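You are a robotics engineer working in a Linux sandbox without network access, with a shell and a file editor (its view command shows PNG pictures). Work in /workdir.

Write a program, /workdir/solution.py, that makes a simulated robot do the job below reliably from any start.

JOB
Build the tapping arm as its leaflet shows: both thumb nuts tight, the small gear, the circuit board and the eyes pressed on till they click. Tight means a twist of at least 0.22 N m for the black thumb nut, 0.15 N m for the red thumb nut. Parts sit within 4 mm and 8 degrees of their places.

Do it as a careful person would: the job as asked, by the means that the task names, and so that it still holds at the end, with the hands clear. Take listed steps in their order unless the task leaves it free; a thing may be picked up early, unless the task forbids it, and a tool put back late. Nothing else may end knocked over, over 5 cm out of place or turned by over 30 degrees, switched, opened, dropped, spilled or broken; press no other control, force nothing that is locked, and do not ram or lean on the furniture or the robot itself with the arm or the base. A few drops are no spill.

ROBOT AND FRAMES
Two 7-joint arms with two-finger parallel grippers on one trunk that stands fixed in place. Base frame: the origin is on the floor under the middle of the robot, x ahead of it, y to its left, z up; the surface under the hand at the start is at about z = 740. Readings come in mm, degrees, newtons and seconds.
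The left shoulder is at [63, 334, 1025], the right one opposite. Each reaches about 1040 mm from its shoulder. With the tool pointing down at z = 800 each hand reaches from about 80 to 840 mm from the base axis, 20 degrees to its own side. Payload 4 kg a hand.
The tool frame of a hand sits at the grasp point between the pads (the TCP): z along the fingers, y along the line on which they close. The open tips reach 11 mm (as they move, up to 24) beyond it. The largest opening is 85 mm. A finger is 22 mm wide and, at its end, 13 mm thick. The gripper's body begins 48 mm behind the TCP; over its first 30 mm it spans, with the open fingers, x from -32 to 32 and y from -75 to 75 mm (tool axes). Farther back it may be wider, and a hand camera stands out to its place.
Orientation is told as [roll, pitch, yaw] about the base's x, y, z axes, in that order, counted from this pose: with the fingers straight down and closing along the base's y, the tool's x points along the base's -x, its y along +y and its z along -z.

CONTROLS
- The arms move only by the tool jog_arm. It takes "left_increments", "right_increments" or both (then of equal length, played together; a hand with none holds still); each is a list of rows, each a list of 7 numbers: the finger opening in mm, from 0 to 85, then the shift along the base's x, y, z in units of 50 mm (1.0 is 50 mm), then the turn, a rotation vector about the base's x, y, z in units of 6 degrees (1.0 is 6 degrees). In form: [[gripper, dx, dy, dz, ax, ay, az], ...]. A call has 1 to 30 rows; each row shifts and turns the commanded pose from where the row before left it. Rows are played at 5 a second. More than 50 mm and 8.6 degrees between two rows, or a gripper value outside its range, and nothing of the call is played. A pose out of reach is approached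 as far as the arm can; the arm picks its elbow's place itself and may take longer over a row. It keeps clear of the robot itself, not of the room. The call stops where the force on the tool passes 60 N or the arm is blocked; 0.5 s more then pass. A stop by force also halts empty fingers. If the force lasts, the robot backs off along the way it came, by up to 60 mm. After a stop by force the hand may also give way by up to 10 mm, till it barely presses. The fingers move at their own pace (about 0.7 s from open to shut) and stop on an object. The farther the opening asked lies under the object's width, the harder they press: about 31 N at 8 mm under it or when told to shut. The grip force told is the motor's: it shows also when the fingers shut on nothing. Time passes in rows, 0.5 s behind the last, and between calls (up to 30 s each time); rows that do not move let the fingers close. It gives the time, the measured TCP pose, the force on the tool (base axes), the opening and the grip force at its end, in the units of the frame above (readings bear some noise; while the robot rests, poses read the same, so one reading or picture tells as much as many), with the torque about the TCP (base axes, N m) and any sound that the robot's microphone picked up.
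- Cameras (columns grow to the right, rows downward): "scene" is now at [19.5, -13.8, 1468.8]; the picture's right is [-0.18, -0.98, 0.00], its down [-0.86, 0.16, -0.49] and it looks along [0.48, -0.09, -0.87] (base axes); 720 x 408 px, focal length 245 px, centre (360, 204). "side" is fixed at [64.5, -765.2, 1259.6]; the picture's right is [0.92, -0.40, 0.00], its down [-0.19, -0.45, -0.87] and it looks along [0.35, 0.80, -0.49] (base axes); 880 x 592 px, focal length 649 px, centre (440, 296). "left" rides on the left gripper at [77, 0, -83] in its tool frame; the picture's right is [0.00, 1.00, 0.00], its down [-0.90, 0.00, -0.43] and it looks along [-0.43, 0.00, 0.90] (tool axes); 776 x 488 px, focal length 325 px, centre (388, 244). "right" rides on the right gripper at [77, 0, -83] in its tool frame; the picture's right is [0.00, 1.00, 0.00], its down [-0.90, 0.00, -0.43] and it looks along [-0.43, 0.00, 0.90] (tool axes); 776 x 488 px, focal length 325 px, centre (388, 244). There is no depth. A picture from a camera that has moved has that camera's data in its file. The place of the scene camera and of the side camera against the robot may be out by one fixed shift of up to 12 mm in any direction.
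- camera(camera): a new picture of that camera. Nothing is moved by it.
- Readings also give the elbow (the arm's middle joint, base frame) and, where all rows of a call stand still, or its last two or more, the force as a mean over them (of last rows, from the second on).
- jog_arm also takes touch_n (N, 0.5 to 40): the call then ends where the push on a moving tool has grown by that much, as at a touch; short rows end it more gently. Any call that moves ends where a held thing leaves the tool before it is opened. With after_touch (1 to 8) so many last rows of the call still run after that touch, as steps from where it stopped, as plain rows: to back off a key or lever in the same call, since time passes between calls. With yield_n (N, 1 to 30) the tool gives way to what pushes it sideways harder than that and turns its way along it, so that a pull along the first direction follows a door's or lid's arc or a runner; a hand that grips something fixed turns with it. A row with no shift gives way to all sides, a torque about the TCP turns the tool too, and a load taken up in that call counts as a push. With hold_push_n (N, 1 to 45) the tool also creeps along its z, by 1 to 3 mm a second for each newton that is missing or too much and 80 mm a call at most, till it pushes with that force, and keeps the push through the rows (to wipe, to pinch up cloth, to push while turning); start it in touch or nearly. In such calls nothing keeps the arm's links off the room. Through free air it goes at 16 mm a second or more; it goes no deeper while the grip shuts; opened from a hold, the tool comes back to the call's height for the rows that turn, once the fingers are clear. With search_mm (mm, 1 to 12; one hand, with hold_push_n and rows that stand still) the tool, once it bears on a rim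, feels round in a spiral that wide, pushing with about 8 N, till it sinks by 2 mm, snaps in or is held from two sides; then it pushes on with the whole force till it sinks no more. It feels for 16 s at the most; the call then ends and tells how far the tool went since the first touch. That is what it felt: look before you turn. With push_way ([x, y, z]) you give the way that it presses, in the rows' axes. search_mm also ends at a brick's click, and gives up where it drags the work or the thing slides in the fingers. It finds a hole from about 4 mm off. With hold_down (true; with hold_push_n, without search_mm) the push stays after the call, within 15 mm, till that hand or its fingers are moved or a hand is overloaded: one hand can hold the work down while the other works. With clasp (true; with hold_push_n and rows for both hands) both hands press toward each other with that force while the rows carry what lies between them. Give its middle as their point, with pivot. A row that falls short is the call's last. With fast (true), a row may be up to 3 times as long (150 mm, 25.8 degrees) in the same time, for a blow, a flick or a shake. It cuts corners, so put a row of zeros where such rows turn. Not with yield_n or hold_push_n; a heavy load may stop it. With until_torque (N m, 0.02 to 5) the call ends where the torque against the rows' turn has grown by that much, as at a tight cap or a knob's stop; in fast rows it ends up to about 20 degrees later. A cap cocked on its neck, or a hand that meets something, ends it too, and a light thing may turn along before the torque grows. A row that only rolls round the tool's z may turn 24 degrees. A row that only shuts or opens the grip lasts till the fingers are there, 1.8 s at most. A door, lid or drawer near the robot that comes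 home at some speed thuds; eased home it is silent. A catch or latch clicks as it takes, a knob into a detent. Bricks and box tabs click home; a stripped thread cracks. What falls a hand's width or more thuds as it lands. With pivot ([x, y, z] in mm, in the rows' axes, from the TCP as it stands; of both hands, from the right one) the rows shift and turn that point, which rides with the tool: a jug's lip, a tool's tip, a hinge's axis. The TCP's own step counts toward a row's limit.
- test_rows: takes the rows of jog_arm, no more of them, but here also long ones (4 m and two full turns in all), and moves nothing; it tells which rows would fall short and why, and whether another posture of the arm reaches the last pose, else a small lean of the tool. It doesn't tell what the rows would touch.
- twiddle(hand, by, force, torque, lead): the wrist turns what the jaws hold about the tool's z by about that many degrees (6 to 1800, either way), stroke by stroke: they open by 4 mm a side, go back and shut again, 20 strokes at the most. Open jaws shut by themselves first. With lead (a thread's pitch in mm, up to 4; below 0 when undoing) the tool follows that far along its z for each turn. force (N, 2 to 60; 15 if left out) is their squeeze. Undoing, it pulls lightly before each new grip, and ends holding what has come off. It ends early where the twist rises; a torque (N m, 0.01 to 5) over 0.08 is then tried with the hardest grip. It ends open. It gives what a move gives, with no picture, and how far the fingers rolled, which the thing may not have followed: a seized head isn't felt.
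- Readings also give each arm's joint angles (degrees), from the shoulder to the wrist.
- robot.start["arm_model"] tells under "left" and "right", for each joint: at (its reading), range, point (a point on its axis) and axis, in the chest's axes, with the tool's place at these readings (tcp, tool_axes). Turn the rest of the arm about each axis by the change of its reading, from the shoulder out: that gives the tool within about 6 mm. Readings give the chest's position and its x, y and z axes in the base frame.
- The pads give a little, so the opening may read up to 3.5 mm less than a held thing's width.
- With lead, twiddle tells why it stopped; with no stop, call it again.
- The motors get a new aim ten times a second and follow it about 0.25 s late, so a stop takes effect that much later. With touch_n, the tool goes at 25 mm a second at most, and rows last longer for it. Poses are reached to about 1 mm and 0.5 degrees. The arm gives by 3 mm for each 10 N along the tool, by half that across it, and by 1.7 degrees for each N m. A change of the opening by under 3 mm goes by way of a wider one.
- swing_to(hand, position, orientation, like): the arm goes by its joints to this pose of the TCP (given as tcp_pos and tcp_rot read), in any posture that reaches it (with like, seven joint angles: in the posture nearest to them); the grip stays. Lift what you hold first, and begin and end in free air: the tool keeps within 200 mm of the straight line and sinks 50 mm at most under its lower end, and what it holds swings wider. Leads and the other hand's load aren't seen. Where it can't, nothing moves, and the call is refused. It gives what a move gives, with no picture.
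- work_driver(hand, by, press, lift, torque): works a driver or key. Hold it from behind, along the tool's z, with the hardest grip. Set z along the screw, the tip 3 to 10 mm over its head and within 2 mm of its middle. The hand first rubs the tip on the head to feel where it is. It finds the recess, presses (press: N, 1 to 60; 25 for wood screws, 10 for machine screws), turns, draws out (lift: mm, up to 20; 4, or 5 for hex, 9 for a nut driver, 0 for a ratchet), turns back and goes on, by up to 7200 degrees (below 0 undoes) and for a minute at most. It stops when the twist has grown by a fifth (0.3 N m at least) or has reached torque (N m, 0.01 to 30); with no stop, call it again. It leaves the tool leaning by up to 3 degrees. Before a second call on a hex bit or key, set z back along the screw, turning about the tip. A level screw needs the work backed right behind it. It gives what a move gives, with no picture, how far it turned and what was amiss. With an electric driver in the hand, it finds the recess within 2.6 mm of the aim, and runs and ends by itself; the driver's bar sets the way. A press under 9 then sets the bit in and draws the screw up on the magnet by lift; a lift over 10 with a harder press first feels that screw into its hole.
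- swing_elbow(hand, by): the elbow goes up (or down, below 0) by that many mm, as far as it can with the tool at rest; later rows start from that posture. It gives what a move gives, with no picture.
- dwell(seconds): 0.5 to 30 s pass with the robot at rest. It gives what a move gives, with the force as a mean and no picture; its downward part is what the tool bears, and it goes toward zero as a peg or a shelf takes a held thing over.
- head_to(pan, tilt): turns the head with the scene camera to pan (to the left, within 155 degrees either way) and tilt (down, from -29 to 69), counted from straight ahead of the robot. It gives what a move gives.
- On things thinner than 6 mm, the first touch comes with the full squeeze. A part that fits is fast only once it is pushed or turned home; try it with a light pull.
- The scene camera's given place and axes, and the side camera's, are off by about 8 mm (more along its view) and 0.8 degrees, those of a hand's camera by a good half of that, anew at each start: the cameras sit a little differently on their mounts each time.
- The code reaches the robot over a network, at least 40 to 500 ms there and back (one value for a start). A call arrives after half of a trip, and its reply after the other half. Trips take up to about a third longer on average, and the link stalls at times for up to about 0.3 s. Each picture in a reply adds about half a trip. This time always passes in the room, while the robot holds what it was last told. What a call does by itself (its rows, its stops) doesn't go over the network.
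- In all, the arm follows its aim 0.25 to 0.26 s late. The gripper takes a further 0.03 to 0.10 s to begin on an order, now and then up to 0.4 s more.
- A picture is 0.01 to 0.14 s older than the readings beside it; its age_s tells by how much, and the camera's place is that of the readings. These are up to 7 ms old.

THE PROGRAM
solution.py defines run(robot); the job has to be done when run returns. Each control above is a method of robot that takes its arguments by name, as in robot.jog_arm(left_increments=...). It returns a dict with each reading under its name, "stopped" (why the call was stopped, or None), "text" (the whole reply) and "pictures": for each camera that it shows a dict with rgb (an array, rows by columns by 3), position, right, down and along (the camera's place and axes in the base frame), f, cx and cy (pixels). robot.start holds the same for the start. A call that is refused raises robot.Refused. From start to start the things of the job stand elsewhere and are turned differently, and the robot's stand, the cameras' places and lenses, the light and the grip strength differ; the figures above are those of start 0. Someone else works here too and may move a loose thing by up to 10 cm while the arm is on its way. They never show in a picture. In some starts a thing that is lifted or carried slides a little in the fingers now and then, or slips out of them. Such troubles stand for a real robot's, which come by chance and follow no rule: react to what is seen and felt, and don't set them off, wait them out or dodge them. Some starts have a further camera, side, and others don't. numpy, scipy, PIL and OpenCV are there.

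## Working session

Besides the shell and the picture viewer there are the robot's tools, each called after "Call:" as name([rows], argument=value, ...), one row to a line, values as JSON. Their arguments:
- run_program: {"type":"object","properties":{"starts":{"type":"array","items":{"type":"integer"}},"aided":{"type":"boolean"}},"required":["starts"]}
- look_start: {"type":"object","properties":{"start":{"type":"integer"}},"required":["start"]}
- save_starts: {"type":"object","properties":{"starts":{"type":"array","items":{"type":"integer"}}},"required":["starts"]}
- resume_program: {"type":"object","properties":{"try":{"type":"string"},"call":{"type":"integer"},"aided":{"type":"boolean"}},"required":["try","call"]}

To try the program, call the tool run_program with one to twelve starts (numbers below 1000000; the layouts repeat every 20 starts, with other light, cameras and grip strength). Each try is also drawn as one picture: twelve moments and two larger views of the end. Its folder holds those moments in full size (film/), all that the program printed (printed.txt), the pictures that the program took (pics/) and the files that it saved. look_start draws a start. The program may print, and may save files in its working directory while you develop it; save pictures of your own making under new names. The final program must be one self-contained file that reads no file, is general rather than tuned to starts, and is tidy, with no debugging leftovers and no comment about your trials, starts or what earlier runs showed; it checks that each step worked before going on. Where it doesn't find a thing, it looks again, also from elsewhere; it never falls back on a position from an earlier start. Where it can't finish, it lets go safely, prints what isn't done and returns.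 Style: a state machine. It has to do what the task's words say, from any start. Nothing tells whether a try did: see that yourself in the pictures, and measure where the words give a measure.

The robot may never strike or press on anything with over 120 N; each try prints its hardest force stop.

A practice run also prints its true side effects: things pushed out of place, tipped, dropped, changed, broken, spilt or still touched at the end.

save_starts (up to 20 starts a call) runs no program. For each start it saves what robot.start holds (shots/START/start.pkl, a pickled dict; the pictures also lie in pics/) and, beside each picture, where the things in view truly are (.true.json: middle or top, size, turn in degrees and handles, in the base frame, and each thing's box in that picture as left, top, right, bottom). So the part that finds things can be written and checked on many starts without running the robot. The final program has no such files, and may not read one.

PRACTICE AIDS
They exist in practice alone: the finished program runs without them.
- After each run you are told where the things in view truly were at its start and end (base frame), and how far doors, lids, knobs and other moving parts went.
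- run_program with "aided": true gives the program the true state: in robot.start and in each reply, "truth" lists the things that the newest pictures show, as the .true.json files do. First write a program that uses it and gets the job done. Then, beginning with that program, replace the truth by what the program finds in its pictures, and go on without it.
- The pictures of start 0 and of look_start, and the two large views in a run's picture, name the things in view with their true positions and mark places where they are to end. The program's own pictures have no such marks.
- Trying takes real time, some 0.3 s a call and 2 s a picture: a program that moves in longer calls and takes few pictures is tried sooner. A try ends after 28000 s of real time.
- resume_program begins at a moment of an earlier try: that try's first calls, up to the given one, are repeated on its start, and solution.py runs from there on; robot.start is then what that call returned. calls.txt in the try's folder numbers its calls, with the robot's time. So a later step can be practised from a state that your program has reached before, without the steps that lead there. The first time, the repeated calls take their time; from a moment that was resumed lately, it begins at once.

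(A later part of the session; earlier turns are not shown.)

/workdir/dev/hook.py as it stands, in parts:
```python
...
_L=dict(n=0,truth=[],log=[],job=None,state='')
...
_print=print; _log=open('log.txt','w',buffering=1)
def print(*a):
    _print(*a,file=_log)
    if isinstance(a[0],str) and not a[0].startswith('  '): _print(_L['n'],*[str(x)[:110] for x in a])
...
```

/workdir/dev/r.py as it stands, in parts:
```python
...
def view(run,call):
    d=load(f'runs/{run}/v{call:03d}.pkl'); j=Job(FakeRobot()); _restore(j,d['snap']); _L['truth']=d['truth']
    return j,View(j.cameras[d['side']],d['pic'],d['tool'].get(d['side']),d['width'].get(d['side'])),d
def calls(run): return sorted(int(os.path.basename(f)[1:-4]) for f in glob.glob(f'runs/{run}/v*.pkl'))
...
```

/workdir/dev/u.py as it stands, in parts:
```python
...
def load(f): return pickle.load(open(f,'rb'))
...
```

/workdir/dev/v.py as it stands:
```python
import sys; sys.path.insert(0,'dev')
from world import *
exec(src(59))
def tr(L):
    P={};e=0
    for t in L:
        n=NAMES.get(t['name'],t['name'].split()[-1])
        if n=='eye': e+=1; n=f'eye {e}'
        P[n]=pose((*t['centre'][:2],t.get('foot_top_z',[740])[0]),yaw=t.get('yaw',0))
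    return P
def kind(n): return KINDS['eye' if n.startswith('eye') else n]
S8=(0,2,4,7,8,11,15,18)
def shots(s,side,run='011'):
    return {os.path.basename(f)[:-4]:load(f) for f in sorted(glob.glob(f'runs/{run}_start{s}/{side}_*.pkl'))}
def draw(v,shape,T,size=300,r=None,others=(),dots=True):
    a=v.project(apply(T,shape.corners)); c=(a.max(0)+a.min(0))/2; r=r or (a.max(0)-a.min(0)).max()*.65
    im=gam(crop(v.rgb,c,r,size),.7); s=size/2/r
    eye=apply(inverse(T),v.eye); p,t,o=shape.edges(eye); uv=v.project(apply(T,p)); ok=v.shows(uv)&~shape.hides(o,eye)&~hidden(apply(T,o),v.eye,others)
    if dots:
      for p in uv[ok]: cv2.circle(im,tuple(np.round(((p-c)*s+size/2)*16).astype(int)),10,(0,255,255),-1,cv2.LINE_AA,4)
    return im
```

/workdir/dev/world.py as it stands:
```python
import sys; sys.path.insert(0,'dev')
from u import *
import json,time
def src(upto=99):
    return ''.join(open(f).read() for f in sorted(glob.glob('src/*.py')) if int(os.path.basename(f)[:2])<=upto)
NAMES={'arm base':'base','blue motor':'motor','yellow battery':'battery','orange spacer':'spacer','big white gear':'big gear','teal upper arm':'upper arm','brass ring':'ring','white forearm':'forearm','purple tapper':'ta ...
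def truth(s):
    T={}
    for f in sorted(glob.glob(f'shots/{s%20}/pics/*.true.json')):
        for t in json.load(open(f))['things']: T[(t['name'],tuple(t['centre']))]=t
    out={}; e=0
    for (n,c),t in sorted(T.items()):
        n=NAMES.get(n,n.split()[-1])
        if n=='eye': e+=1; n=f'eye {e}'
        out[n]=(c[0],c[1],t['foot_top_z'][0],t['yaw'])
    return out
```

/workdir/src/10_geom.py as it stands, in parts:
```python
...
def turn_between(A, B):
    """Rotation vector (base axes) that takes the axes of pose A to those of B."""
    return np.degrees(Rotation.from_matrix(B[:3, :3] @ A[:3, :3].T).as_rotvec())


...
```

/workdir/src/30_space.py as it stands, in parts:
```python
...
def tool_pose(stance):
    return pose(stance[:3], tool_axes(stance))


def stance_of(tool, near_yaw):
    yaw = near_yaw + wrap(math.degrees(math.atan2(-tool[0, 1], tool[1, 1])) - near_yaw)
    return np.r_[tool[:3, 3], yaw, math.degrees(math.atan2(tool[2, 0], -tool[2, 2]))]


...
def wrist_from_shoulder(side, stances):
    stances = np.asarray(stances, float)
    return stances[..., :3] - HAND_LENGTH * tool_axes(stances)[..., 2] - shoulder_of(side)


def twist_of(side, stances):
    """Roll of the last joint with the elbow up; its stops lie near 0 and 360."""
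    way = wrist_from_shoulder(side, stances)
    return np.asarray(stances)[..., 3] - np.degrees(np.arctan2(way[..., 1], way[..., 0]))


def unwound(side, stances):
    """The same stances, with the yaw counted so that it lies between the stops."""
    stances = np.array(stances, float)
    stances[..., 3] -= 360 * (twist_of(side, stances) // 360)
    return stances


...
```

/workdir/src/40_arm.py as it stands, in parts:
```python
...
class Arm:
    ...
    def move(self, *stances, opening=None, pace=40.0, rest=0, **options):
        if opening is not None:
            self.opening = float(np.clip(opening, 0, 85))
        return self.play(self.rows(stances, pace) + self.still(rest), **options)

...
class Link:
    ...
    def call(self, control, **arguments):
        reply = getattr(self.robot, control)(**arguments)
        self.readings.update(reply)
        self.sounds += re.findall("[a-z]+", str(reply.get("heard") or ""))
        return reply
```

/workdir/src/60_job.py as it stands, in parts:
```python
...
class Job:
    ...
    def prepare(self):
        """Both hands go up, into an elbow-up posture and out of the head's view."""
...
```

```bash
cd /workdir && cat src/58_place*
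```

```text
# --------------------------------------------------------------------------
# What is known of the workplace, and how pictures add to it
# --------------------------------------------------------------------------

LIKELY, CLEAR = 0.45, 0.22
ON_A_LEVEL = (3, 3, 0, 0, 0, 5)
UNKNOWN_THINGS = Shape([box(BENCH_DEPTH + 40, 1500, 0, 100, "wood", (BENCH_DEPTH / 2, -730))])
PLATE_ONLY = Shape(BASE.solids[:1])


class Part:
    """A part of the kit. Its pose is None while it is not known where it is."""

    def __init__(self, step):
        self.step, self.name, self.kind = step, step.name, KINDS[step.name]
        self.shape, self.colour = self.kind.shape, self.kind.shape.solids[0].colour
        self.pose = self.lead = None
        self.fitted, self.refuted = False, []

    def lose(self):
        """It is not where it was; that place is the lead for the search."""
        self.lead, self.pose = np.r_[self.pose[:2, 3], TABLE], None
        self.refuted.append(self.lead[:2])

    @property
    def foot(self):
        """The height at which it waits to be picked up."""
        return TABLE + (5 if self.name == "tapper" else 0)


class Workplace:
    def __init__(self):
        self.bench = self.leaflet = self.base = self.block = None
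        self.parts = [Part(step) for step in STEPS]
        self.rough = True

    def part(self, name):
        return next(part for part in self.parts if part.name == name)

    def seat(self, part):
        """The upright pose of a part under the mouth of its guide."""
        step = part.step
        parent = self.base if step.parent == "base" else self.part(step.parent).pose
        mouth = parent @ shifted(step.seat, (0, 0, step.entry))
        return pose(mouth[:3, 3] - (0, 0, step.entry), yaw=yaw_of(mouth))

    def things(self, *without):
        """Shapes and poses of the loose things on the bench."""
        found = [(part.shape, part.pose) for part in self.parts] + [(BASE, self.base), (BLOCK, self.block)]
        return [(shape, T) for shape, T in found if T is not None and not any(T is other for other in without)]

    @property
    def face(self):
        return FACE, self.leaflet @ FACE_ON_LEAFLET

    def screens(self, *without):
        """All that may hide something from a camera."""
        return self.things(*without) + [self.face]

    def relief(self, *without):
        bodies = self.things(*without) + [(SURROUNDINGS, self.bench), (LEAFLET, self.leaflet)]
        if self.rough:
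            bodies += [(LEAFLET, shifted(self.leaflet, (-20, y, 0))) for y in (-20, 20)]
        if self.rough or self.part("tapper").pose is None:
            bodies.append((UNKNOWN_THINGS, self.bench))
        return Relief(bodies)

    def move_base(self, T):
        for part in self.parts:
            if part.fitted:
                part.pose = T @ inverse(self.base) @ part.pose
        self.base = T

    def read_overview(self, view):
        """Finds base, bench and leaflet roughly, in a picture of the whole bench."""
        if not learn_wood([view], (500, 0), 330):
            return False
        found = [match([view], BASE, T, 45, 180) for T in patches([view], BASE, TABLE, (150, -500), (950, 500), 3)]
        base_score, base = max(found, key=lambda option: option[0], default=(0, None))
        if base_score < 0.6:
            return False
        _, bench = match([view], BENCH, pose(base[:3, 3] + [-200, 400, 0]), 300, 0)
        bench_score, bench = match([view], BENCH, bench, 40, 0, probes=border_probes)
        _, face = match([view], FACE, shifted(bench, (380, -400, 0)) @ FACE_ON_LEAFLET, 120, 0, [(BASE, base)])
        face_score, face = match([view], FACE, face, 25, 6, [(BASE, base)], probes=border_probes)
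        self.base, self.bench, self.leaflet = base, bench, face @ inverse(FACE_ON_LEAFLET)
        return min(bench_score, face_score) > 0.2

    def calibrate(self, views):
        """Finds the base and the camera's place on its mount, from one hand's pictures of the base."""
        camera, guess, corners = views[0].camera, self.base, BASE.solids[0].corners[4:]
        camera.mount = pose()
        if not learn_wood(views, guess[:2, 3], 250):
            return False
        views = [view for view in views if verdict([view], BASE, guess)[1] > 0.5]
        found = [(view, *match([view], BASE, guess, 36, 5, depth=True)) for view in views]
        found = [(view, view.project(apply(T, corners))) for view, score, T in found if score > LIKELY]
        if len(found) < 3:
            return False

        def misfit(x):
            camera.mount = nudged(pose(), x[6:])
            errors = [view.project(apply(nudged(guess, x[:6]), corners)) - pixels for view, pixels in found]
            return np.r_[np.ravel(errors) / 2, x / [30, 30, 1e-3, 1e-3, 1e-3, 5, 5, 5, 8, 0.6, 0.6, 0.6]]

        x = np.zeros(12)
        for _ in range(3):
            rates = np.array([misfit(x + step) - misfit(x) for step in 1e-3 * np.eye(12)]).T / 1e-3
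            x = x - np.linalg.lstsq(rates, misfit(x), rcond=None)[0]
        camera.mount = nudged(pose(), x[6:])
        fit = fit_edges([view for view, _ in found], BASE, nudged(guess, x[:6]), (3, 3, 0, 0, 0, 1),
                        reaches=(6, 5, 4, 4, 3, 3, 2, 2, 2, 1.5, 1.5, 1.5), mount_freedom=(4, 4, 8, 0.5, 0.5, 0.5))
        if fit.support < CLEAR:
            return False
        if self.rough:
            shift = fit.pose[:3, 3] - guess[:3, 3]
            self.bench, self.leaflet = shifted(self.bench, shift), shifted(self.leaflet, shift)
        self.base = fit.pose
        return True

    def read_room(self, views):
        """Finds leaflet and bench exactly."""
        others = [(BASE, self.base)]
        face_score, face = match(views, *self.face, 25, 3, others, probes=border_probes)
        bench_score, bench = match(views, BENCH, self.bench, 30, 0, others + [(FACE, face)], probes=border_probes)
        if min(face_score, bench_score) > 0.3:
            self.leaflet, self.bench, self.rough = face @ inverse(FACE_ON_LEAFLET), bench, False
        return not self.rough

    def candidates(self, views, part):
        """Scores and poses of what might be that part."""
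        shape, others, corner = part.shape, self.screens(), self.bench[:2, 3]
        screens = [self.face, (PLATE_ONLY, self.base)]
        count = 7 if part.colour in ("white", "black") else 4
        for guess in patches(views, shape, part.foot, corner + [0, -980], corner + [BENCH_DEPTH, 0], count, screens):
            best = best_views(views, shape, guess, others, 3)
            if best:
                score, T = match(best[:1], shape, guess, 0.6 * shape.radius + 5, part.kind.period / 2, others)
                if score > CLEAR:
                    yield np.mean([match([view], shape, T, 3.9, 0, others)[0] for view in best]), T

    def identify(self, views):
        """Looks for the parts whose places are not known. No two of them get the same place."""
        missing = [part for part in self.parts if part.pose is None]
        places, options = [], {}
        for name, part in {part.name: part for part in missing}.items():
            for score, T in self.candidates(views, part):
                if score < LIKELY or any(shape.distance(apply(inverse(P), apply(T, part.shape.middle))) < 2
                                         for shape, P in self.things(self.block)):
                    continue
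                near = [np.linalg.norm(T[:2, 3] - place) < 12 for place in places]
                if not any(near):
                    places.append(T[:2, 3])
                key = name, (near + [True]).index(True)
                score *= 0.7 ** sum(np.linalg.norm(T[:2, 3] - place) < 8 for place in part.refuted)
                options[key] = max(options.get(key, (0, None)), (score, T), key=lambda option: option[0])
        table = np.array([[options.get((part.name, k), (0,))[0] for k in range(len(places))] for part in missing])
        for row, column in zip(*linear_sum_assignment(table.reshape(len(missing), len(places)), maximize=True)):
            if table[row, column] > 0:
                missing[row].pose, missing[row].lead = options[missing[row].name, column][1], None
        tapper = self.part("tapper")
        if tapper in missing and tapper.pose is not None:
            self.block = match(views, BLOCK, pose((*tapper.pose[:2, 3], TABLE)), 2, 45, self.screens(self.block))[1]

    def review(self, view):
        """Notes the loose parts that are gone from where the view shows their places."""
        for part in self.parts:
            if part.pose is not None and not part.fitted:
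                others = self.screens(part.pose, self.block)
                near = np.linalg.norm(view.eye - part.pose[:3, 3]) < 260
                if near and verdict([view], part.shape, part.pose, others)[1] > 0.9:
                    if match([view], part.shape, part.pose, 4.5, 0, others)[0] < 0.15:
                        part.lose()

    def pinpoint(self, view, part):
        """Measures a loose part in a picture from close by. False if it is not about where it was."""
        others = self.screens(part.pose, self.block)
        score, T = match([view], part.shape, part.pose, 10, 12 if part.kind.period else 0, others)
        twins = [twin for twin in self.parts if twin.kind.teeth and twin.colour == part.colour and twin is not part]
        fit, *rivals = (fit_lying(view, each.kind, T, others) for each in [part] + twins * bool(part.kind.teeth))
        if score > 0.3 and fit.support > max([CLEAR] + [rival.support for rival in rivals]):
            part.pose = fit.pose
            return True
        for each in [part] + twins * (score > 0.3):
            if each.pose is not None and not each.fitted:
                each.lose()
        return False

    def track_base(self, view):
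        """Brings the base's pose up to date from a picture from close by."""
        others = self.screens(self.base)
        fit = fit_edges([view], BASE, self.base, (2, 2, 0, 0, 0, 1), others,
                        trials=nudges(x=(0, -3, 3), y=(0, -3, 3)), reaches=(6, 4, 3, 2, 2, 1.5, 1.5))
        found = fit.support > CLEAR and verdict([view], BASE, fit.pose, others)[0] > 0.3
        if found:
            self.move_base(fit.pose)
        return found

    def find_base(self, view):
        """The like from farther off, for a base that has been moved."""
        score, T = match([view], BASE, self.base, 130, 45, [self.face])
        if score > 0.3:
            self.move_base(T)
        return score > 0.3 and self.track_base(view)

    def track_fitted(self, view, part):
        """The like for a part that has been put on; the forearm may swing and droop on its pin."""
        loose = part.name == "forearm"
        axes = pose((-37.5, 0, 7)) if loose else pose()
        freedom = (0.5, 0.5, 0.5, 1, 3, 6) if loose else (1.5, 1.5, 0.2, 0, 0, 3)
        trials = nudges(yaw=(0, -2, 2, -4, 4, -7, 7), pitch=(0, 3, -3)) if loose else nudges(yaw=tooth_turns(part.kind))
        fit = fit_edges([view], part.shape, part.pose, freedom, self.screens(part.pose), axes, trials)
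        if fit.support > CLEAR:
            part.pose = fit.pose
        return fit.support > CLEAR

    def track_held(self, view, part, tool, grip):
        """The like for the part in the jaws, which may have slid or turned between the pads."""
        axes = inverse(part.pose) @ tool @ pose((0, 0, tip_reach(grip.width) - 8))
        fit = fit_edges([view], part.shape, part.pose, (1, 0.3, 0.5, 0.5, 2, 10 if part.kind.teeth else 1), (), axes,
                        nudges(x=(0, -2, 2), yaw=tooth_turns(part.kind)))
        if fit.support > CLEAR:
            part.pose = fit.pose
        return fit.support > CLEAR


def tooth_turns(kind):
    """Turns that between them bring a toothed outline near to any position of its teeth."""
    return list(np.linspace(-180, 180, 4, endpoint=False) / kind.teeth) if kind.teeth else [0.0]


def fit_lying(view, kind, T, others):
    """The best fit of a part that lies about at T, whichever way round."""
    turns = tooth_turns(kind) + ([180] if kind.period == 360 else [])
    trials = nudges(x=(0, -1.5, 1.5), y=(0, -1.5, 1.5))
    return max((fit_edges([view], kind.shape, turned(T, turn_), ON_A_LEVEL, others, trials=trials) for turn_ in turns),
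               key=lambda fit: fit.support)
```

```bash
cd /workdir && cat src/60_job*; cat dev/hook.py dev/mk.py dev/r.py
```

```text
# --------------------------------------------------------------------------
# The job, as a state machine: each state is a method that returns the next
# --------------------------------------------------------------------------

HOVER = 55.0
PARKING = {side: unwound(side, (260, 620 * sign, 1100, 100 * sign, 0)) for side, sign in SIDES.items()}
# Places on the bench, from its near left corner, at which each hand looks.
SIGHTS = {"left": [(120, -130), (350, -90)], "right": [(120, -720), (360, -690)]}
PATIENCE = 8


class Setback(Exception):
    """Something did not go as planned; the job goes on from what is known."""


class Defeat(Exception):
    """The job cannot be finished."""


class Job:
    def __init__(self, robot):
        self.link, self.place = Link(robot), Workplace()
        self.arms = {side: Arm(self.link, side) for side in SIDES}
        self.cameras = {name: Camera(name) for name in ("scene", *SIDES)}
        self.part = self.grasp = self.held = self.spot = None
        self.setbacks = 0

    def run(self, state=None):
        state = state or self.prepare
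        while state:
            try:
                state = self.enter(state)
            except (Setback, self.link.robot.Refused) as setback:
                print(f"{state.__name__}: {setback}")
                self.setbacks += 1
                state = None if state == self.give_up else self.recover if self.setbacks <= PATIENCE else self.give_up
            except Defeat as defeat:
                print(f"{state.__name__}: {defeat}")
                state = None if state == self.give_up else self.give_up

    def enter(self, state):
        return state()

    # ---- Means that the states share

    @property
    def arm(self):
        return self.arms[self.grasp.side]

    def check(self, stopped):
        if stopped:
            raise Setback(stopped)

    def route(self, arm, goal, opening=0):
        loaded = self.held is not None and arm is self.arm
        load = apply(self.held, self.part.shape.underside) if loaded else None
        relief = self.place.relief(self.part.pose) if loaded else self.place.relief()
        return find_route(arm.side, arm.stance, goal, relief, max(arm.width, opening), load)

    def travel(self, arm, goal, opening=None):
        """Takes a hand, and what it holds, along a clear route. The other hand gets out of the way first."""
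        for other in self.arms.values():
            if other is not arm and goal is not PARKING[arm.side]:
                self.park(other)
        route = self.route(arm, goal, opening or 0)
        if route is None:
            raise Setback("there is no clear way")
        self.check(arm.move(route[0]) or arm.move(*route[1:], opening=opening, rest=1))

    def park(self, arm):
        if np.linalg.norm((arm.stance - PARKING[arm.side])[:3]) > 20:
            self.travel(arm, PARKING[arm.side])

    def look(self, arm):
        if self.held is not None:
            self.part.pose = self.arm.tool @ self.held
        picture = self.link.call("camera", camera=arm.side)["pictures"][arm.side]
        return View(self.cameras[arm.side], picture, arm.tool, arm.width)

    def look_at(self, arm, target, distance, twist=None, aside=0.0):
        """A list with a view of the target, empty if the hand cannot get one."""
        stances = viewpoints(arm.side, target, distance, self.place.relief(), [self.place.face], aside)
        if twist is not None:
            stances = stances[np.abs(twist_of(arm.side, stances) - twist) < 35]
        for stance in stances[:3]:
            if self.route(arm, stance, 85):
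                self.travel(arm, stance, 85 if self.held is None else None)
                return [self.look(arm)]
        return []

    # ---- States: getting to know the workplace

    def prepare(self):
        """Both hands go up, into an elbow-up posture and out of the head's view."""
        for side, arm in self.arms.items():
            sign = SIDES[side]
            self.check(arm.move(at_height(arm.stance, 1130), opening=85))
            self.link.call("swing_to", hand=side, position=[370, 330 * sign, 1130], orientation=[0, 0, 70 * sign],
                           like=[0, 0, 0, 90, 0, 90, 110])
            self.check(arm.move(PARKING[side]))
        return self.overview

    def overview(self):
        for aim in (None, (0, 55), (-20, 48), (20, 48)):
            if aim:
                self.link.call("head_to", pan=aim[0], tilt=aim[1])
            picture = self.link.call("camera", camera="scene")["pictures"]["scene"]
            if self.place.read_overview(View(self.cameras["scene"], picture)):
                return self.survey
        raise Defeat("the base, the bench or the leaflet is not to be seen")

    def survey(self):
        """Each hand's camera is calibrated on the base; then the parts are looked for in all its pictures."""
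        place, views = self.place, []
        for side, arm in self.arms.items():
            own = []
            for k, twist in enumerate((60, 120, 180, 180, 240, 300)[::SIDES[side]]):
                own += self.look_at(arm, apply(place.base, (0, 0, 25)), 270, twist, 90 * (-1) ** k)
            for x, y in SIGHTS[side]:
                own += self.look_at(arm, apply(place.bench, (x, y, 0)), 330)
            if not own or not place.calibrate(own):
                raise Setback(f"the {side} hand's camera did not find the base")
            views += own
        if not place.read_room(views):
            raise Setback("the leaflet or the bench was not found again")
        place.identify(views)
        return self.choose

    def search(self):
        """Looks for lost parts round their last places, then for the needed one all over the bench."""
        place = self.place
        for part in place.parts:
            if part.lead is not None:
                lead, part.lead = part.lead, None
                for side in sorted(SIDES, key=lambda side: -SIDES[side] * lead[1]):
                    views = self.look_at(self.arms[side], lead, 280, aside=60) if part.pose is None else []
                    if views:
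                        place.review(views[0])
                        place.identify(views)
        for twist, side in itertools.product((None, 100, 260), SIDES):
            for x, y in [(130, -400 + 100 * SIDES[side])] + SIGHTS[side]:
                if self.part.pose is not None:
                    return self.choose
                views = self.look_at(self.arms[side], apply(place.bench, (x, y, 0)), 280, twist)
                if views:
                    place.identify(views)
        raise Defeat(f"the {self.part.name} is not to be found")

    # ---- States: fetching a part

    def choose(self):
        """Takes the leaflet's next part and plans how to carry it, if need be by way of a free spot."""
        place = self.place
        self.part = part = next((part for part in place.parts if not part.fitted), None)
        if part is None:
            return self.finish
        if place.part("tapper").pose is None:
            self.part = place.part("tapper")
        if self.part.pose is None or any(part.lead is not None for part in place.parts):
            return self.search
        relief, seat = place.relief(part.pose), place.seat(part)
        leans = (0,) if part.step.thread else LEANS
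        direct = grasps(part.kind, part.pose, seat, relief, leans)
        self.grasp, self.spot = direct[0] if direct else None, None
        if not direct or direct[0].cost > 9:
            best = direct[0].cost - 3 if direct else np.inf
            for spot in free_spots(part, seat, relief, place.bench):
                first, second = grasps(part.kind, part.pose, spot, relief), grasps(part.kind, spot, seat, relief, leans)
                if first and second and max(first[0].cost, second[0].cost) < best:
                    best, self.grasp, self.spot = max(first[0].cost, second[0].cost), first[0], spot
        if self.grasp is None:
            raise Defeat(f"no hand can take the {part.name} to its place")
        return self.approach

    def approach(self):
        """Looks at the part from just above it; it may have been moved meanwhile."""
        part, grasp, arm = self.part, self.grasp, self.arm
        self.travel(arm, grasp.pick + HOVER * UP, min(85, grasp.grip.width + PLAY_AT_PICK))
        view, before = self.look(arm), part.pose
        if not self.place.pinpoint(view, part):
            raise Setback(f"the {part.name} is not where it was")
        self.place.review(view)
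        turn_ = wrap(yaw_of(part.pose) - yaw_of(before), part.kind.period) if part.kind.period else 0.0
        if np.linalg.norm(part.pose[:2, 3] - before[:2, 3]) > 6 or abs(turn_) > 10:
            return self.choose
        if any(part.lead is not None for part in self.place.parts):
            return self.search
        grasp.pick = grip_stance(grasp.grip, part.pose, grasp.pick[3] + turn_, grasp.pick[4])
        return self.take

    def take(self):
        part, grasp, arm = self.part, self.grasp, self.arm
        above = min(part.shape.high[2] - grasp.grip.floor + 6, 30)
        self.check(arm.move(grasp.pick + (above + 10) * UP, pace=15) or arm.move(grasp.pick + above * UP, pace=5)
                   or arm.move(grasp.pick, pace=3, touch_n=5))
        arm.set_jaws(0)
        if not -4 < arm.width - grasp.grip.width < 2:
            raise Setback(f"the jaws did not close on the {part.name}")
        self.held = centred(inverse(arm.tool) @ part.pose, grasp.grip)
        self.look(arm)
        return self.carry

    # ---- States: putting it on

    def target(self):
        """The stance that brings the held part to its seat, or to the spot where it is to be set down."""
        goal = self.place.seat(self.part) if self.spot is None else self.spot
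        return delivery(self.part.kind, self.held, goal, self.grasp.place[3])

    def entry(self):
        return self.part.step.entry if self.spot is None else 2.0

    def carry(self):
        self.travel(self.arm, self.target() + (self.entry() + 14) * UP)
        return self.align

    def align(self):
        """Measures the part in the jaws and its seat in one picture, and brings the one over the other."""
        part, place, arm = self.part, self.place, self.arm
        view = self.look(arm)
        if not place.track_held(view, part, arm.tool, self.grasp.grip):
            raise Setback(f"the {part.name} is not to be seen in the jaws")
        self.held = inverse(arm.tool) @ part.pose
        if self.spot is None:
            if not place.track_base(view):
                return self.find_base
            if part.step.parent != "base":
                place.track_fitted(view, place.part(part.step.parent))
        self.check(arm.home_in(self.target() + (self.entry() + 4) * UP))
        return self.lower

    def find_base(self):
        self.check(self.arm.shift((0, 0, 80)))
        for twist in (None, 100, 260):
            views = self.look_at(self.arm, self.place.base[:3, 3], 330, twist)
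            if views and self.place.find_base(views[0]):
                raise Setback("the base is not where it was")
        raise Defeat("the base is not to be found")

    def gap(self):
        return self.arm.stance[2] - self.target()[2]

    def sink(self, to_gap):
        """Goes down to that gap or till the part touches; where it stops short, it feels for the way in."""
        for feel in (True, True, False):
            self.arm.shift((0, 0, max(to_gap - 12, -4) - self.gap()), pace=1.5, touch_n=3)
            if self.gap() <= to_gap or "snap" in self.link.sounds:
                return
            if feel:
                self.arm.push(6, search_mm=3)
        raise Setback(f"the {self.part.name} stopped {self.gap():.1f} mm short")

    def lower(self):
        step, arm = self.part.step, self.arm
        self.link.sounds.clear()
        if self.spot is not None:
            arm.shift((0, 0, -self.gap() - 4), pace=1.5, touch_n=3)
            return self.release
        if step.name == "tapper":
            return self.thread_through
        self.sink(1.5 + step.thread + (step.entry - 3 if step.clicks else 0))
        return self.press if step.clicks else self.tighten if step.thread else self.release

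    def thread_through(self):
        """The tapper goes into the forearm's hole, swings the forearm over the cup, and goes down into that."""
        arm = self.arm
        self.sink(48)
        error = apply(self.place.base, (*CUP, 0)) - (arm.tool @ self.held)[:3, 3]
        self.check(arm.shift((*error[:2], 0), pace=1))
        self.sink(3.5)
        return self.release

    def press(self):
        for newtons in (6, 10, 14, 18, 22, 26):
            if "snap" not in self.link.sounds:
                self.arm.push(newtons, rows=4, yield_n=3)
        self.arm.push(1)
        if "snap" not in self.link.sounds:
            raise Setback(f"the {self.part.name} did not click")
        return self.release

    def tighten(self):
        step, arm, rolled = self.part.step, self.arm, 0.0
        for _ in range(8):
            reply = self.link.call("twiddle", hand=arm.side, by=720, torque=step.torque, lead=step.lead)
            rolled += reply.get("fingers rolled", 720)
            if "torque asked for" in (reply["stopped"] or ""):
                break
        else:
            raise Defeat(f"the {step.name} does not get tight")
        if rolled / 360 * step.lead < step.thread - 2.5:
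            raise Defeat(f"the {step.name} got tight before it was down")
        return self.release

    def release(self):
        """Lets go, rises, and checks that the part has stayed where it belongs."""
        part, place, arm = self.part, self.place, self.arm
        goal = place.seat(part) if self.spot is None else self.spot
        part.pose = pose(goal[:3, 3], yaw=yaw_of(arm.tool @ self.held))
        self.held = None
        arm.set_jaws(max(arm.width, self.grasp.grip.width + PLAY_AT_PLACE))
        self.check(arm.shift((0, 0, HOVER), pace=12))
        if self.spot is None:
            part.fitted = True
            view = self.look(arm)
            place.track_base(view)
            place.track_fitted(view, part)
            self.setbacks = 0
        return self.choose

    # ---- States: setbacks and the end

    def recover(self):
        if self.place.rough:
            return self.prepare if self.place.base is None else self.overview
        if self.held is not None and self.arm.width < self.grasp.grip.width - 6:
            self.part.pose = self.arm.tool @ self.held
            self.part.lose()
            self.held = None
        if self.held is None:
            if self.grasp:
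                self.arm.set_jaws(max(self.arm.width, self.grasp.grip.width + PLAY_AT_PICK))
                self.arm.shift((0, 0, 30))
            return self.choose
        self.arm.shift((0, 0, max(0, self.entry() + 14 - self.gap())), pace=8)
        return self.carry

    def finish(self):
        for arm in self.arms.values():
            self.park(arm)
        print("The tapping arm is built.")

    def give_up(self):
        print("Not done:", ", ".join(part.name for part in self.place.parts if not part.fitted))


def run(robot):
    Job(robot).run()
# ---- dev hook
import pickle,time,base64
np.set_printoptions(precision=1,suppress=True,linewidth=200)
_N={'arm base':'base','blue motor':'motor','yellow battery':'battery','orange spacer':'spacer','big white gear':'big gear','teal upper arm':'upper arm','brass ring':'ring','white forearm':'forearm','purple tapper':'tapper','small red gear':'small gear','green circuit board':'board','black thumb nut':'black nut','red thumb nut':'red nut','googly eye':'eye'}
_L=dict(n=0,truth=[],log=[],job=None,state='')
_call=Link.call
_print=print; _log=open('log.txt','w',buffering=1)
def print(*a):
    _print(*a,file=_log)
    if isinstance(a[0],str) and not a[0].startswith('  '): _print(_L['n'],*[str(x)[:110] for x in a])
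def _c(self,control,**k):
    _L['n']+=1
    r=_call(self,control,**k)
    if control=='camera':
        _L['truth']=r.get('truth') or []; j=_L['job']
        pickle.dump(dict(pic=r['pictures'][k['camera']],side=k['camera'],truth=_L['truth'],state=_L['state'],snap=_snap(j),tool={s:a.tool for s,a in j.arms.items()},width={s:a.width for s,a in j.arms.items()}),open('v%03d.pkl'%_L['n'],'wb'))
    st=r.get('stopped'); h=r.get('heard')
    if control=='twiddle': print('    >',_L['n'],'twiddle',{k:v for k,v in r.items() if 'roll' in k or 'stroke' in k},st or '',h or '')
    elif st or h: print('    >',_L['n'],control,'TOUCH' if st and 'changed by as much' in st else 'SEARCHED' if st and 'sank and bears' in st else (st or '')[:250],h or '')
    return r
Link.call=_c
def _snap(j):
    p=j.place; g=j.grasp
    return dict(bench=p.bench,leaflet=p.leaflet,base=p.base,block=p.block,rough=p.rough,parts=[{k:v for k,v in q.__dict__.items() if k not in('step','kind','shape')} for q in p.parts],
      cams={n:(c.mount,c.wood) for n,c in j.cameras.items()},part=p.parts.index(j.part) if j.part else None,opening={s:a.opening for s,a in j.arms.items()},
      grasp=g and (g.cost,g.side,j.part.kind.grips.index(g.grip) if j.part and g.grip in j.part.kind.grips else 0,g.pick,g.place),
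      rest={k:v for k,v in j.__dict__.items() if k not in('link','place','arms','cameras','part','grasp')})
def _restore(j,d):
    p=j.place
    for k in('bench','leaflet','base','block','rough'): setattr(p,k,d[k])
    for q,x in zip(p.parts,d['parts']): q.__dict__.update(x)
    for n,(m,w) in d['cams'].items(): j.cameras[n].mount,j.cameras[n].wood=m,w
    j.part=None if d['part'] is None else p.parts[d['part']]; j.__dict__.update(d['rest'])
    for s,o in d['opening'].items(): j.arms[s].opening=o
    if d['grasp'] and j.part: g=d['grasp']; j.grasp=Grasp(g[0],g[1],j.part.kind.grips[g[2]],g[3],g[4])
def _err(name,T):
    c=[t for t in _L['truth'] if _N.get(t['name'])==name and 'centre' in t]
    if T is None or not c: return f'{name}:-'
    sh=BASE if name=='base' else KINDS[name].shape; m=apply(T,sh.middle)
    t=min(c,key=lambda t:np.linalg.norm(m-t['centre'])); per=360 if name=='base' else KINDS[name].period
    return f"{name}:{m-t['centre']}"+(' y%.1f'%wrap(yaw_of(T)-t.get('yaw',0),per) if per else '')+(' t%.0f/%s'%(tilt_of(T),t.get('tilt')) if tilt_of(T)>1.5 or t.get('tilt') else '')
_fit=fit_edges
def fit_edges(*a,**k):
    f=_fit(*a,**k); n=next((n for n,x in KINDS.items() if x.shape is a[1]),'base')
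    _L.setdefault('sup',{}); _L['sup'][n]=max(_L['sup'].get(n,0),f.support); return f
_enter=Job.enter
def _e(self,state):
    n=state.__name__; _L.update(job=self,state=n,sup={}); n0=_L['n']; t=time.process_time()
    pickle.dump((n,_snap(self)),open('s%03d.pkl'%n0,'wb'))
    try: return _enter(self,state)
    finally:
        p=self.part; x=''
        if n=='survey': x=' '.join(f'{s}{c.mount[:3,3]}' for s,c in self.cameras.items())+' '+_err('base',self.place.base)+' missing '+str([q.name for q in self.place.parts if q.pose is None])
        if n=='choose' and p and self.grasp: x=f'== {p.name} {self.grasp.side} {self.grasp.cost:.1f} w{self.grasp.grip.width:.0f} lean {self.grasp.pick[4]:.0f}'+(f' via {self.spot[:2,3]}' if self.spot is not None else '')
        if n in('approach','align','release') and p: x=_err(p.name,p.pose)
        if n in('align','release'): x+=' '+_err('base',self.place.base)
        if n=='align' and p.step.parent!='base': x+=' '+_err(p.step.parent,self.place.part(p.step.parent).pose)
        if n=='take': x='w%.1f'%self.arm.width
        if n in('lower','press','tighten','thread_through') and self.held is not None: x='gap %.1f F%s'%(self.gap(),np.array(self.arm.reading('ft_force')))
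        if n not in('carry','prepare'): print(n0,n,x,' '.join('%s=%.2f'%(k[:3],v) for k,v in _L['sup'].items()),'[%.0fs]'%(time.process_time()-t) if time.process_time()-t>4 else '')
Job.enter=_e
RESUME=None
def run(robot):
    j=Job(robot); _L['job']=j
    if RESUME:
        _L['n']=RESUME[0]; n,d=pickle.loads(base64.b64decode(RESUME[1])); _restore(j,d); j.run(getattr(j,RESUME[2] or n))
    else: j.run()
    import resource; print('  END clock',j.link.readings.get('clock'),'calls',_L['n'],'cpu',time.process_time(),'MB',resource.getrusage(0).ru_maxrss//1024)
"""python dev/mk.py [dev | resume RUN CALL [state]] -> solution.py"""
import sys,glob,os,base64
s=''.join(open(f).read() for f in sorted(glob.glob('src/*.py')))
if len(sys.argv)>1:
    h=open('dev/hook.py').read()
    if sys.argv[1]=='resume':
        c=int(sys.argv[3]); h=h.replace('RESUME=None','RESUME=%r'%((c,base64.b64encode(open(f'runs/{sys.argv[2]}/s{c:03d}.pkl','rb').read()).decode(),(sys.argv+[None])[4]),))
    if os.environ.get('X'): h+='\n'+open(os.environ['X']).read()
    s+='\n\n'+h
open('solution.py','w').write(s); compile(s,'solution.py','exec'); print(len(s.splitlines()),'lines')
import sys; sys.path.insert(0,'dev')
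from world import *
exec(src(99)); exec(open('dev/hook.py').read().split('_call=Link.call')[0]); exec('def _snap'+open('dev/hook.py').read().split('def _snap')[1].split('_fit=fit_edges')[0])
class FakeRobot:
    start={f'{s}_width':85 for s in SIDES}
    class Refused(Exception): pass
def job(run,call):
    j=Job(FakeRobot()); n,d=load(f'runs/{run}/s{call:03d}.pkl'); _restore(j,d); return j
def view(run,call):
    d=load(f'runs/{run}/v{call:03d}.pkl'); j=Job(FakeRobot()); _restore(j,d['snap']); _L['truth']=d['truth']
    return j,View(j.cameras[d['side']],d['pic'],d['tool'].get(d['side']),d['width'].get(d['side'])),d
def calls(run): return sorted(int(os.path.basename(f)[1:-4]) for f in glob.glob(f'runs/{run}/v*.pkl'))
exec('def draw'+open('dev/v.py').read().split('def draw')[1])
def tpose(name,near=None):
    c=[t for t in _L['truth'] if _N.get(t['name'])==name and 'centre' in t]
    if not c: return None
    t=min(c,key=lambda t:0 if near is None else np.linalg.norm(near[:3,3]-t['centre'])); sh=BASE if name=='base' else KINDS[name].shape
    return pose(t['centre'],yaw=t.get('yaw',0))@pose(-sh.middle)
def full(v,items,scale=1.0):
    im=cv2.resize(gam(v.rgb,.7),None,fx=scale,fy=scale,interpolation=cv2.INTER_CUBIC)
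    for shape,T,others in items:
        p,t=visible_edges(v,shape,T,others)
        if not len(p): continue
        o,w,_=edge_terms(v,p,t,T,1.5)
        for q,k in zip(v.project(apply(T,p)),w): cv2.circle(im,tuple(np.round(((q+.5)*scale-.5)*16).astype(int)),12,(0,255,255) if k>.4 else (255,0,0),-1,cv2.LINE_AA,4)
    return im
err=_err; L=_L; N=_N
```

```bash
cd /workdir && ls runs/ && cat runs/015_start0/log.txt | tail -50; cat runs/015_start0/calls.txt | tail -70 | cut -c1-260
```

```text
002_start1
003_start3
004_start3
005_start14
006_start13
007_start13
008_start13
009_start13
010_start13
011_start0
011_start11
011_start15
011_start18
011_start2
011_start4
011_start7
011_start8
012_start13
013_start13
014_start1
014_start13
014_start6
015_start0
015_start2
015_start3
015_start4
015_start5
015_start6
015_start7
015_start8
200 take w23.8  
207 align ring:[-0.4 -0.5  0.1] base:[-0.3  0.3  0.2] y0.1 rin=0.62 bas=0.47 
    > 211 jog_arm TOUCH 
    > 212 jog_arm SEARCHED 
    > 213 jog_arm TOUCH 
210 lower gap -0.3 F[-0.2 -0.8 -0.5]  
213 release ring:[-0.2  0.1  0.5] base:[-0.5  0.6  0.2] y0.1 bas=0.46 rin=0.60 
216 choose == black nut left 2.7 w34 lean 0  
216 approach black nut:[-0.5  1.5  0. ] bla=0.61 
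219 take w0.3  
take: the jaws did not close on the black nut
229 recover   
231 choose == black nut left 2.7 w34 lean 0  
231 approach black nut:[-0.9 -0.1  0. ] bla=0.57 
234 take w0.0  
take: the jaws did not close on the black nut
244 recover   
246 choose == black nut left 2.7 w34 lean 0  
246 approach black nut:[-1.1  0.2  0. ] bla=0.58 
249 take w0.0  
take: the jaws did not close on the black nut
258 recover   
260 choose == black nut left 2.7 w34 lean 0  
260 approach black nut:[-0.7  0.1  0. ] bla=0.60 
263 take w0.0  
take: the jaws did not close on the black nut
273 recover   
275 choose == black nut left 2.7 w34 lean 0  
275 approach black nut:[-1.   0.3  0. ] bla=0.58 
278 take w0.0  
take: the jaws did not close on the black nut
287 recover   
289 choose == black nut left 2.7 w34 lean 0  
289 approach black nut:[-1.   0.3  0. ]  
approach: row 1 steps farther than a row can; nothing moved
290 recover   
292 choose == black nut left 2.7 w34 lean 0  
292 approach black nut:[-1.   0.3  0. ]  
approach: row 1 steps farther than a row can; nothing moved
293 recover   
295 choose == black nut left 2.7 w34 lean 0  
295 approach black nut:[-1.   0.3  0. ]  
approach: row 1 steps farther than a row can; nothing moved
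296 recover   
298 choose == black nut left 2.7 w34 lean 0  
298 approach black nut:[-1.   0.3  0. ]  
approach: row 1 steps farther than a row can; nothing moved
Not done: black nut, forearm, tapper, red nut, eye, eye
299 give_up   
  END clock 497.3 calls 299 cpu 84.682790482 MB 316
226 426.5 s jog_arm
227 427.4 s jog_arm
228 428.4 s jog_arm
229 429.7 s jog_arm
230 431.1 s jog_arm
231 432.1 s jog_arm
232 433.1 s jog_arm
233 433.9 s jog_arm
234 433.9 s camera
235 435.5 s jog_arm
236 436.3 s jog_arm
237 437.0 s jog_arm
238 437.8 s jog_arm
239 438.6 s jog_arm
240 440.8 s jog_arm
241 441.9 s jog_arm
242 443.1 s jog_arm
243 443.8 s jog_arm
244 445.2 s jog_arm
245 446.6 s jog_arm
246 447.5 s jog_arm
247 448.8 s jog_arm
248 449.5 s jog_arm
249 449.6 s camera
250 451.1 s jog_arm
251 451.8 s jog_arm
252 452.8 s jog_arm
253 453.6 s jog_arm
254 454.4 s jog_arm
255 455.5 s jog_arm
256 456.5 s jog_arm
257 457.2 s jog_arm
258 458.6 s jog_arm
259 459.9 s jog_arm
260 460.9 s jog_arm
261 462.0 s jog_arm
262 462.8 s jog_arm
263 462.8 s camera
264 464.3 s jog_arm
265 465.1 s jog_arm
266 465.9 s jog_arm
267 466.6 s jog_arm
268 467.4 s jog_arm
269 468.4 s jog_arm
270 469.8 s jog_arm
271 470.7 s jog_arm
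272 471.8 s jog_arm
273 473.4 s jog_arm
274 475.1 s jog_arm
275 475.8 s jog_arm
276 477.0 s jog_arm
277 477.8 s jog_arm
278 477.8 s camera
279 479.7 s jog_arm
280 480.5 s jog_arm
281 481.3 s jog_arm
282 482.0 s jog_arm
283 482.9 s jog_arm
284 483.8 s jog_arm
285 484.8 s jog_arm
286 486.2 s jog_arm
287 487.7 s jog_arm
288 489.1 s jog_arm
289 490.1 s jog_arm
290 491.5 s jog_arm
291 492.4 s jog_arm
292 493.9 s jog_arm
293 494.9 s jog_arm
294 496.3 s jog_arm
295 497.3 s jog_arm
```

```bash
cd /workdir && cat > dev/t19.py <<'E'
exec(open('dev/r.py').read())
R='015_start0'
for c in calls(R)[-8:]:
    j,v,d=view(R,c); t=d['tool']['left']; s=stance_of(t,0)
    print(c,d['state'],s,t[:3,1],'pick',j.grasp.pick,'twist',twist_of('left',j.grasp.pick),'span',np.linalg.norm(wrist_from_shoulder('left',j.grasp.pick)))
E
python dev/t19.py; ls runs/015_start0 runs/015_start0/film; head -c 1500 runs/015_start0/printed.txt
```

```text
205 take [ 431.4  273.5  765.2 -149.6   -0.1] [ 0.5 -0.9  0. ] pick [432.4 274.  766.  210.    0. ] twist 218.5469984075782 span 379.9426172749665
208 align [ 337.8  105.9  870.9 -150.     0.2] [ 0.5 -0.9 -0. ] pick [432.4 274.  766.  210.    0. ] twist 218.5469984075782 span 379.9426172749665
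216 release [ 337.2  105.8  890.9 -150.1    0.9] [ 0.5 -0.9 -0. ] pick [432.4 274.  766.  210.    0. ] twist 218.5469984075782 span 379.9426172749665
219 approach [ 330.7   50.6  881.1 -172.2    0.9] [ 0.1 -1.   0. ] pick [ 271.5 -295.2  766.2   45.     0. ] twist 116.30933030175204 span 661.9305104215309
234 approach [344.7  30.1 911.1 179.2   1.9] [-0. -1.  0.] pick [ 272.5 -293.5  766.2   18.7    0. ] twist 89.85925387780803 span 660.689726511829
249 approach [354.7   8.7 938.  169.4   3.5] [-0.2 -1.   0.1] pick [ 272.1 -295.1  766.2  236.3    0. ] twist 307.52723669548476 span 662.0539760948324
263 approach [355.6   3.  963.9 172.7   3.9] [-0.1 -1.   0.1] pick [ 271.9 -294.8  766.2  236.3    0. ] twist 307.57727176589054 span 661.6705257370701
278 approach [356.4  -6.9 956.7 177.5   4.4] [-0.  -1.   0.1] pick [ 272.3 -294.9  766.2  235.9    0. ] twist 307.1760286900346 span 661.884486202
runs/015_start0:
calls.txt
film
film.png
log.txt
pics
printed.txt
s000.pkl
s006.pkl
s007.pkl
s057.pkl
s062.pkl
s067.pkl
s069.pkl
s074.pkl
s075.pkl
s078.pkl
s081.pkl
s086.pkl
s088.pkl
s093.pkl
s096.pkl
s099.pkl
s102.pkl
s107.pkl
s109.pkl
s111.pkl
s112.pkl
s114.pkl
s117.pkl
s120.pkl
s125.pkl
s127.pkl
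s132.pkl
s135.pkl
s136.pkl
s139.pkl
s142.pkl
s147.pkl
s149.pkl
s151.pkl
s154.pkl
s157.pkl
s160.pkl
s165.pkl
s167.pkl
s169.pkl
s172.pkl
s175.pkl
s180.pkl
s185.pkl
s187.pkl
s189.pkl
s192.pkl
s195.pkl
s200.pkl
s205.pkl
s207.pkl
s210.pkl
s213.pkl
s216.pkl
s219.pkl
s229.pkl
s231.pkl
s234.pkl
s244.pkl
s246.pkl
s249.pkl
s258.pkl
s260.pkl
s263.pkl
s273.pkl
s275.pkl
s278.pkl
s287.pkl
s289.pkl
s290.pkl
s292.pkl
s293.pkl
s295.pkl
s296.pkl
s298.pkl
s299.pkl
solution.py
v007.pkl
v010.pkl
v013.pkl
v016.pkl
v019.pkl
v022.pkl
v025.pkl
v028.pkl
v031.pkl
v036.pkl
v039.pkl
v042.pkl
v045.pkl
v048.pkl
v051.pkl
v054.pkl
v057.pkl
v062.pkl
v067.pkl
v070.pkl
v078.pkl
v081.pkl
v086.pkl
v089.pkl
v099.pkl
v102.pkl
v107.pkl
v110.pkl
v117.pkl
v120.pkl
v125.pkl
v128.pkl
v139.pkl
v142.pkl
v147.pkl
v150.pkl
v157.pkl
v160.pkl
v165.pkl
v168.pkl
v175.pkl
v180.pkl
v185.pkl
v188.pkl
v195.pkl
v200.pkl
v205.pkl
v208.pkl
v216.pkl
v219.pkl
v234.pkl
v249.pkl
v263.pkl
v278.pkl

runs/015_start0/film:
00_0s.png
01_25s.png
02_51s.png
03_82s.png
04_102s.png
05_161s.png
06_193s.png
07_245s.png
08_292s.png
09_349s.png
10_436s.png
11_498s.png
229 take: the jaws did not close on the black nut
244 take: the jaws did not close on the black nut
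258 take: the jaws did not close on the black nut
273 take: the jaws did not close on the black nut
287 take: the jaws did not close on the black nut
290 approach: row 1 steps farther than a row can; nothing moved
293 approach: row 1 steps farther than a row can; nothing moved
296 approach: row 1 steps farther than a row can; nothing moved
299 approach: row 1 steps farther than a row can; nothing moved
299 Not done: black nut, forearm, tapper, red nut, eye, eye
```

View /workdir/runs/015_start0/film/10_436s.png

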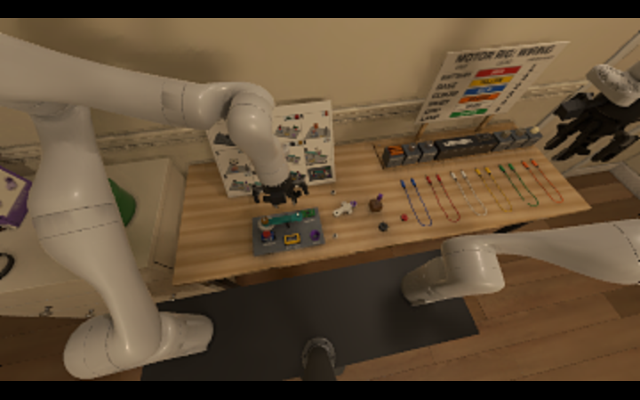

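```bash
cd /workdir && python -c "
import pickle,numpy as np
np.set_printoptions(precision=2,suppress=True)
d=pickle.load(open('shots/0/start.pkl','rb'))
print([k for k in d])
for s,m in d['arm_model'].items():
    print(s,m if not isinstance(m,dict) else '')
    if isinstance(m,dict):
        for k,v in m.items():
            if isinstance(v,list) and isinstance(v[0],dict):
                for x in v: print('  ',x)
            else: print('  ',k,v)
"; cat dev/world.py
```

```text
['stopped', 'text', 'clock', 'left_tcp_pos', 'left_tcp_rot', 'left_ft_force', 'left_torque', 'left_width', 'left_finger_force', 'left_joint angles', 'left_elbow', 'right_tcp_pos', 'right_tcp_rot', 'right_ft_force', 'right_torque', 'right_width', 'right_finger_force', 'right_joint angles', 'right_elbow', 'chest position', 'chest axes', 'head pan, tilt', 'pictures', 'arm_model']
left 
   at [36.01, 28.48, 67.75, 79.64, -26.21, 88.8, -150.37]
   range [[-175.0, 175.0], [-126.0, 126.0], [-175.0, 175.0], [2.0, 145.0], [-175.0, 175.0], [-117.0, 117.0], [-175.0, 175.0]]
   point [[60.0, 330.0, -128.4], [63.2, 334.3, 0.0], [148.1, 280.5, 184.9], [232.0, 216.5, 367.0], [416.0, 314.4, 360.1], [508.2, 366.6, 358.1], [508.5, 366.5, 190.6]]
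   axis [[0.0, 0.0, -1.0], [0.5879, 0.8089, 0.0], [0.3858, -0.2804, 0.8789], [-0.4355, 0.7845, 0.4414], [0.8694, 0.4937, -0.0195], [-0.4938, 0.8696, -0.0002], [0.0013, 0.0006, -1.0]]
   slides [False, False, False, False, False, False, False]
   tcp [508.7, 366.6, 48.6]
   tool_axes [[-1.0, 0.0007, -0.0013], [0.0007, 1.0, 0.0006], [0.0013, 0.0006, -1.0]]
right 
   at [20.52, 21.86, -18.03, 71.05, 6.62, 88.08, 142.44]
   range [[-175.0, 175.0], [-126.0, 126.0], [-175.0, 175.0], [2.0, 145.0], [-175.0, 175.0], [-117.0, 117.0], [-175.0, 175.0]]
   point [[60.0, -330.0, -128.4], [61.9, -335.0, 0.0], [137.5, -313.5, 195.3], [207.0, -281.0, 391.2], [368.3, -149.0, 385.0], [452.1, -84.4, 381.4], [452.0, -84.2, 214.0]]
   axis [[0.0, 0.0, 1.0], [-0.3506, 0.9365, 0.0], [-0.3487, -0.1305, -0.9281], [-0.6024, 0.7898, 0.1153], [-0.7923, -0.6092, 0.0335], [-0.6096, 0.7927, 0.0], [0.0, 0.0, 1.0]]
   slides [False, False, False, False, False, False, False]
   tcp [452.0, -84.2, 71.9]
   tool_axes [[-1.0, 0.0, 0.0], [0.0, 1.0, 0.0], [0.0, 0.0, -1.0]]
import sys; sys.path.insert(0,'dev')
from u import *
import json,time
def src(upto=99):
    return ''.join(open(f).read() for f in sorted(glob.glob('src/*.py')) if int(os.path.basename(f)[:2])<=upto)
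NAMES={'arm base':'base','blue motor':'motor','yellow battery':'battery','orange spacer':'spacer','big white gear':'big gear','teal upper arm':'upper arm','brass ring':'ring','white forearm':'forearm','purple tapper':'tapper','small red gear':'small gear','green circuit board':'board','black thumb nut':'black nut','red thumb nut':'red nut','googly eye':'eye'}
def truth(s):
    T={}
    for f in sorted(glob.glob(f'shots/{s%20}/pics/*.true.json')):
        for t in json.load(open(f))['things']: T[(t['name'],tuple(t['centre']))]=t
    out={}; e=0
    for (n,c),t in sorted(T.items()):
        n=NAMES.get(n,n.split()[-1])
        if n=='eye': e+=1; n=f'eye {e}'
        out[n]=(c[0],c[1],t['foot_top_z'][0],t['yaw'])
    return out
```

```bash
cd /workdir && cat > dev/x20.py <<'E'
def run(robot):
    j=Job(robot); _L['job']=j; j.prepare()
    arm=j.arms['left']
    def test(arm,stances):
        rows=[];aim=arm.tool;start=arm.stance
        for e in stances:
            n=max(1,math.ceil(abs(e[3]-start[3])/80))
            for k in range(1,n+1):
                g=tool_pose(start+(e-start)*k/n); rows.append([85.0,*map(float,(g[:3,3]-aim[:3,3])/50),*map(float,turn_between(aim,g)/6)]); aim=g
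            start=e
        r=robot.test_rows(**{arm.side+'_increments':rows}); return r,len(rows)
    arm.move(unwound('left',(400,200,1000,180,0)))
    r,n=test(arm,[np.array([337,105,890,210,0.])]+[np.array([337,105,890,210,0.])+(np.array([272,-295,821,45,0.])-np.array([337,105,890,210,0.]))*k/12 for k in range(1,13)])
    _print({k:v for k,v in r.items() if k not in('pictures',)},file=_log)
    for x in (270,330,400,480,560,640):
      for z in (790,900):
        ys=list(range(150,-420,-30))
        st=[np.array([x,y,z,0,0.]) for y in ys]
        st=[np.r_[s[:3],180-twist_of('left',s),0] for s in st]
        r,n=test(arm,st); _print(x,z,n-len(ys),r['text'][:900],file=_log)
    arm.move(np.array([337,105,890,210,0.]))
    r=j.link.call('jog_arm',left_increments=[list(map(float,x)) for x in arm.rows([np.array([272,-295,891,45,0.])],40)][:30])
    _print(r['text'],file=_log)
E
X=dev/x20.py python dev/mk.py dev
```

```text
1712 lines
```

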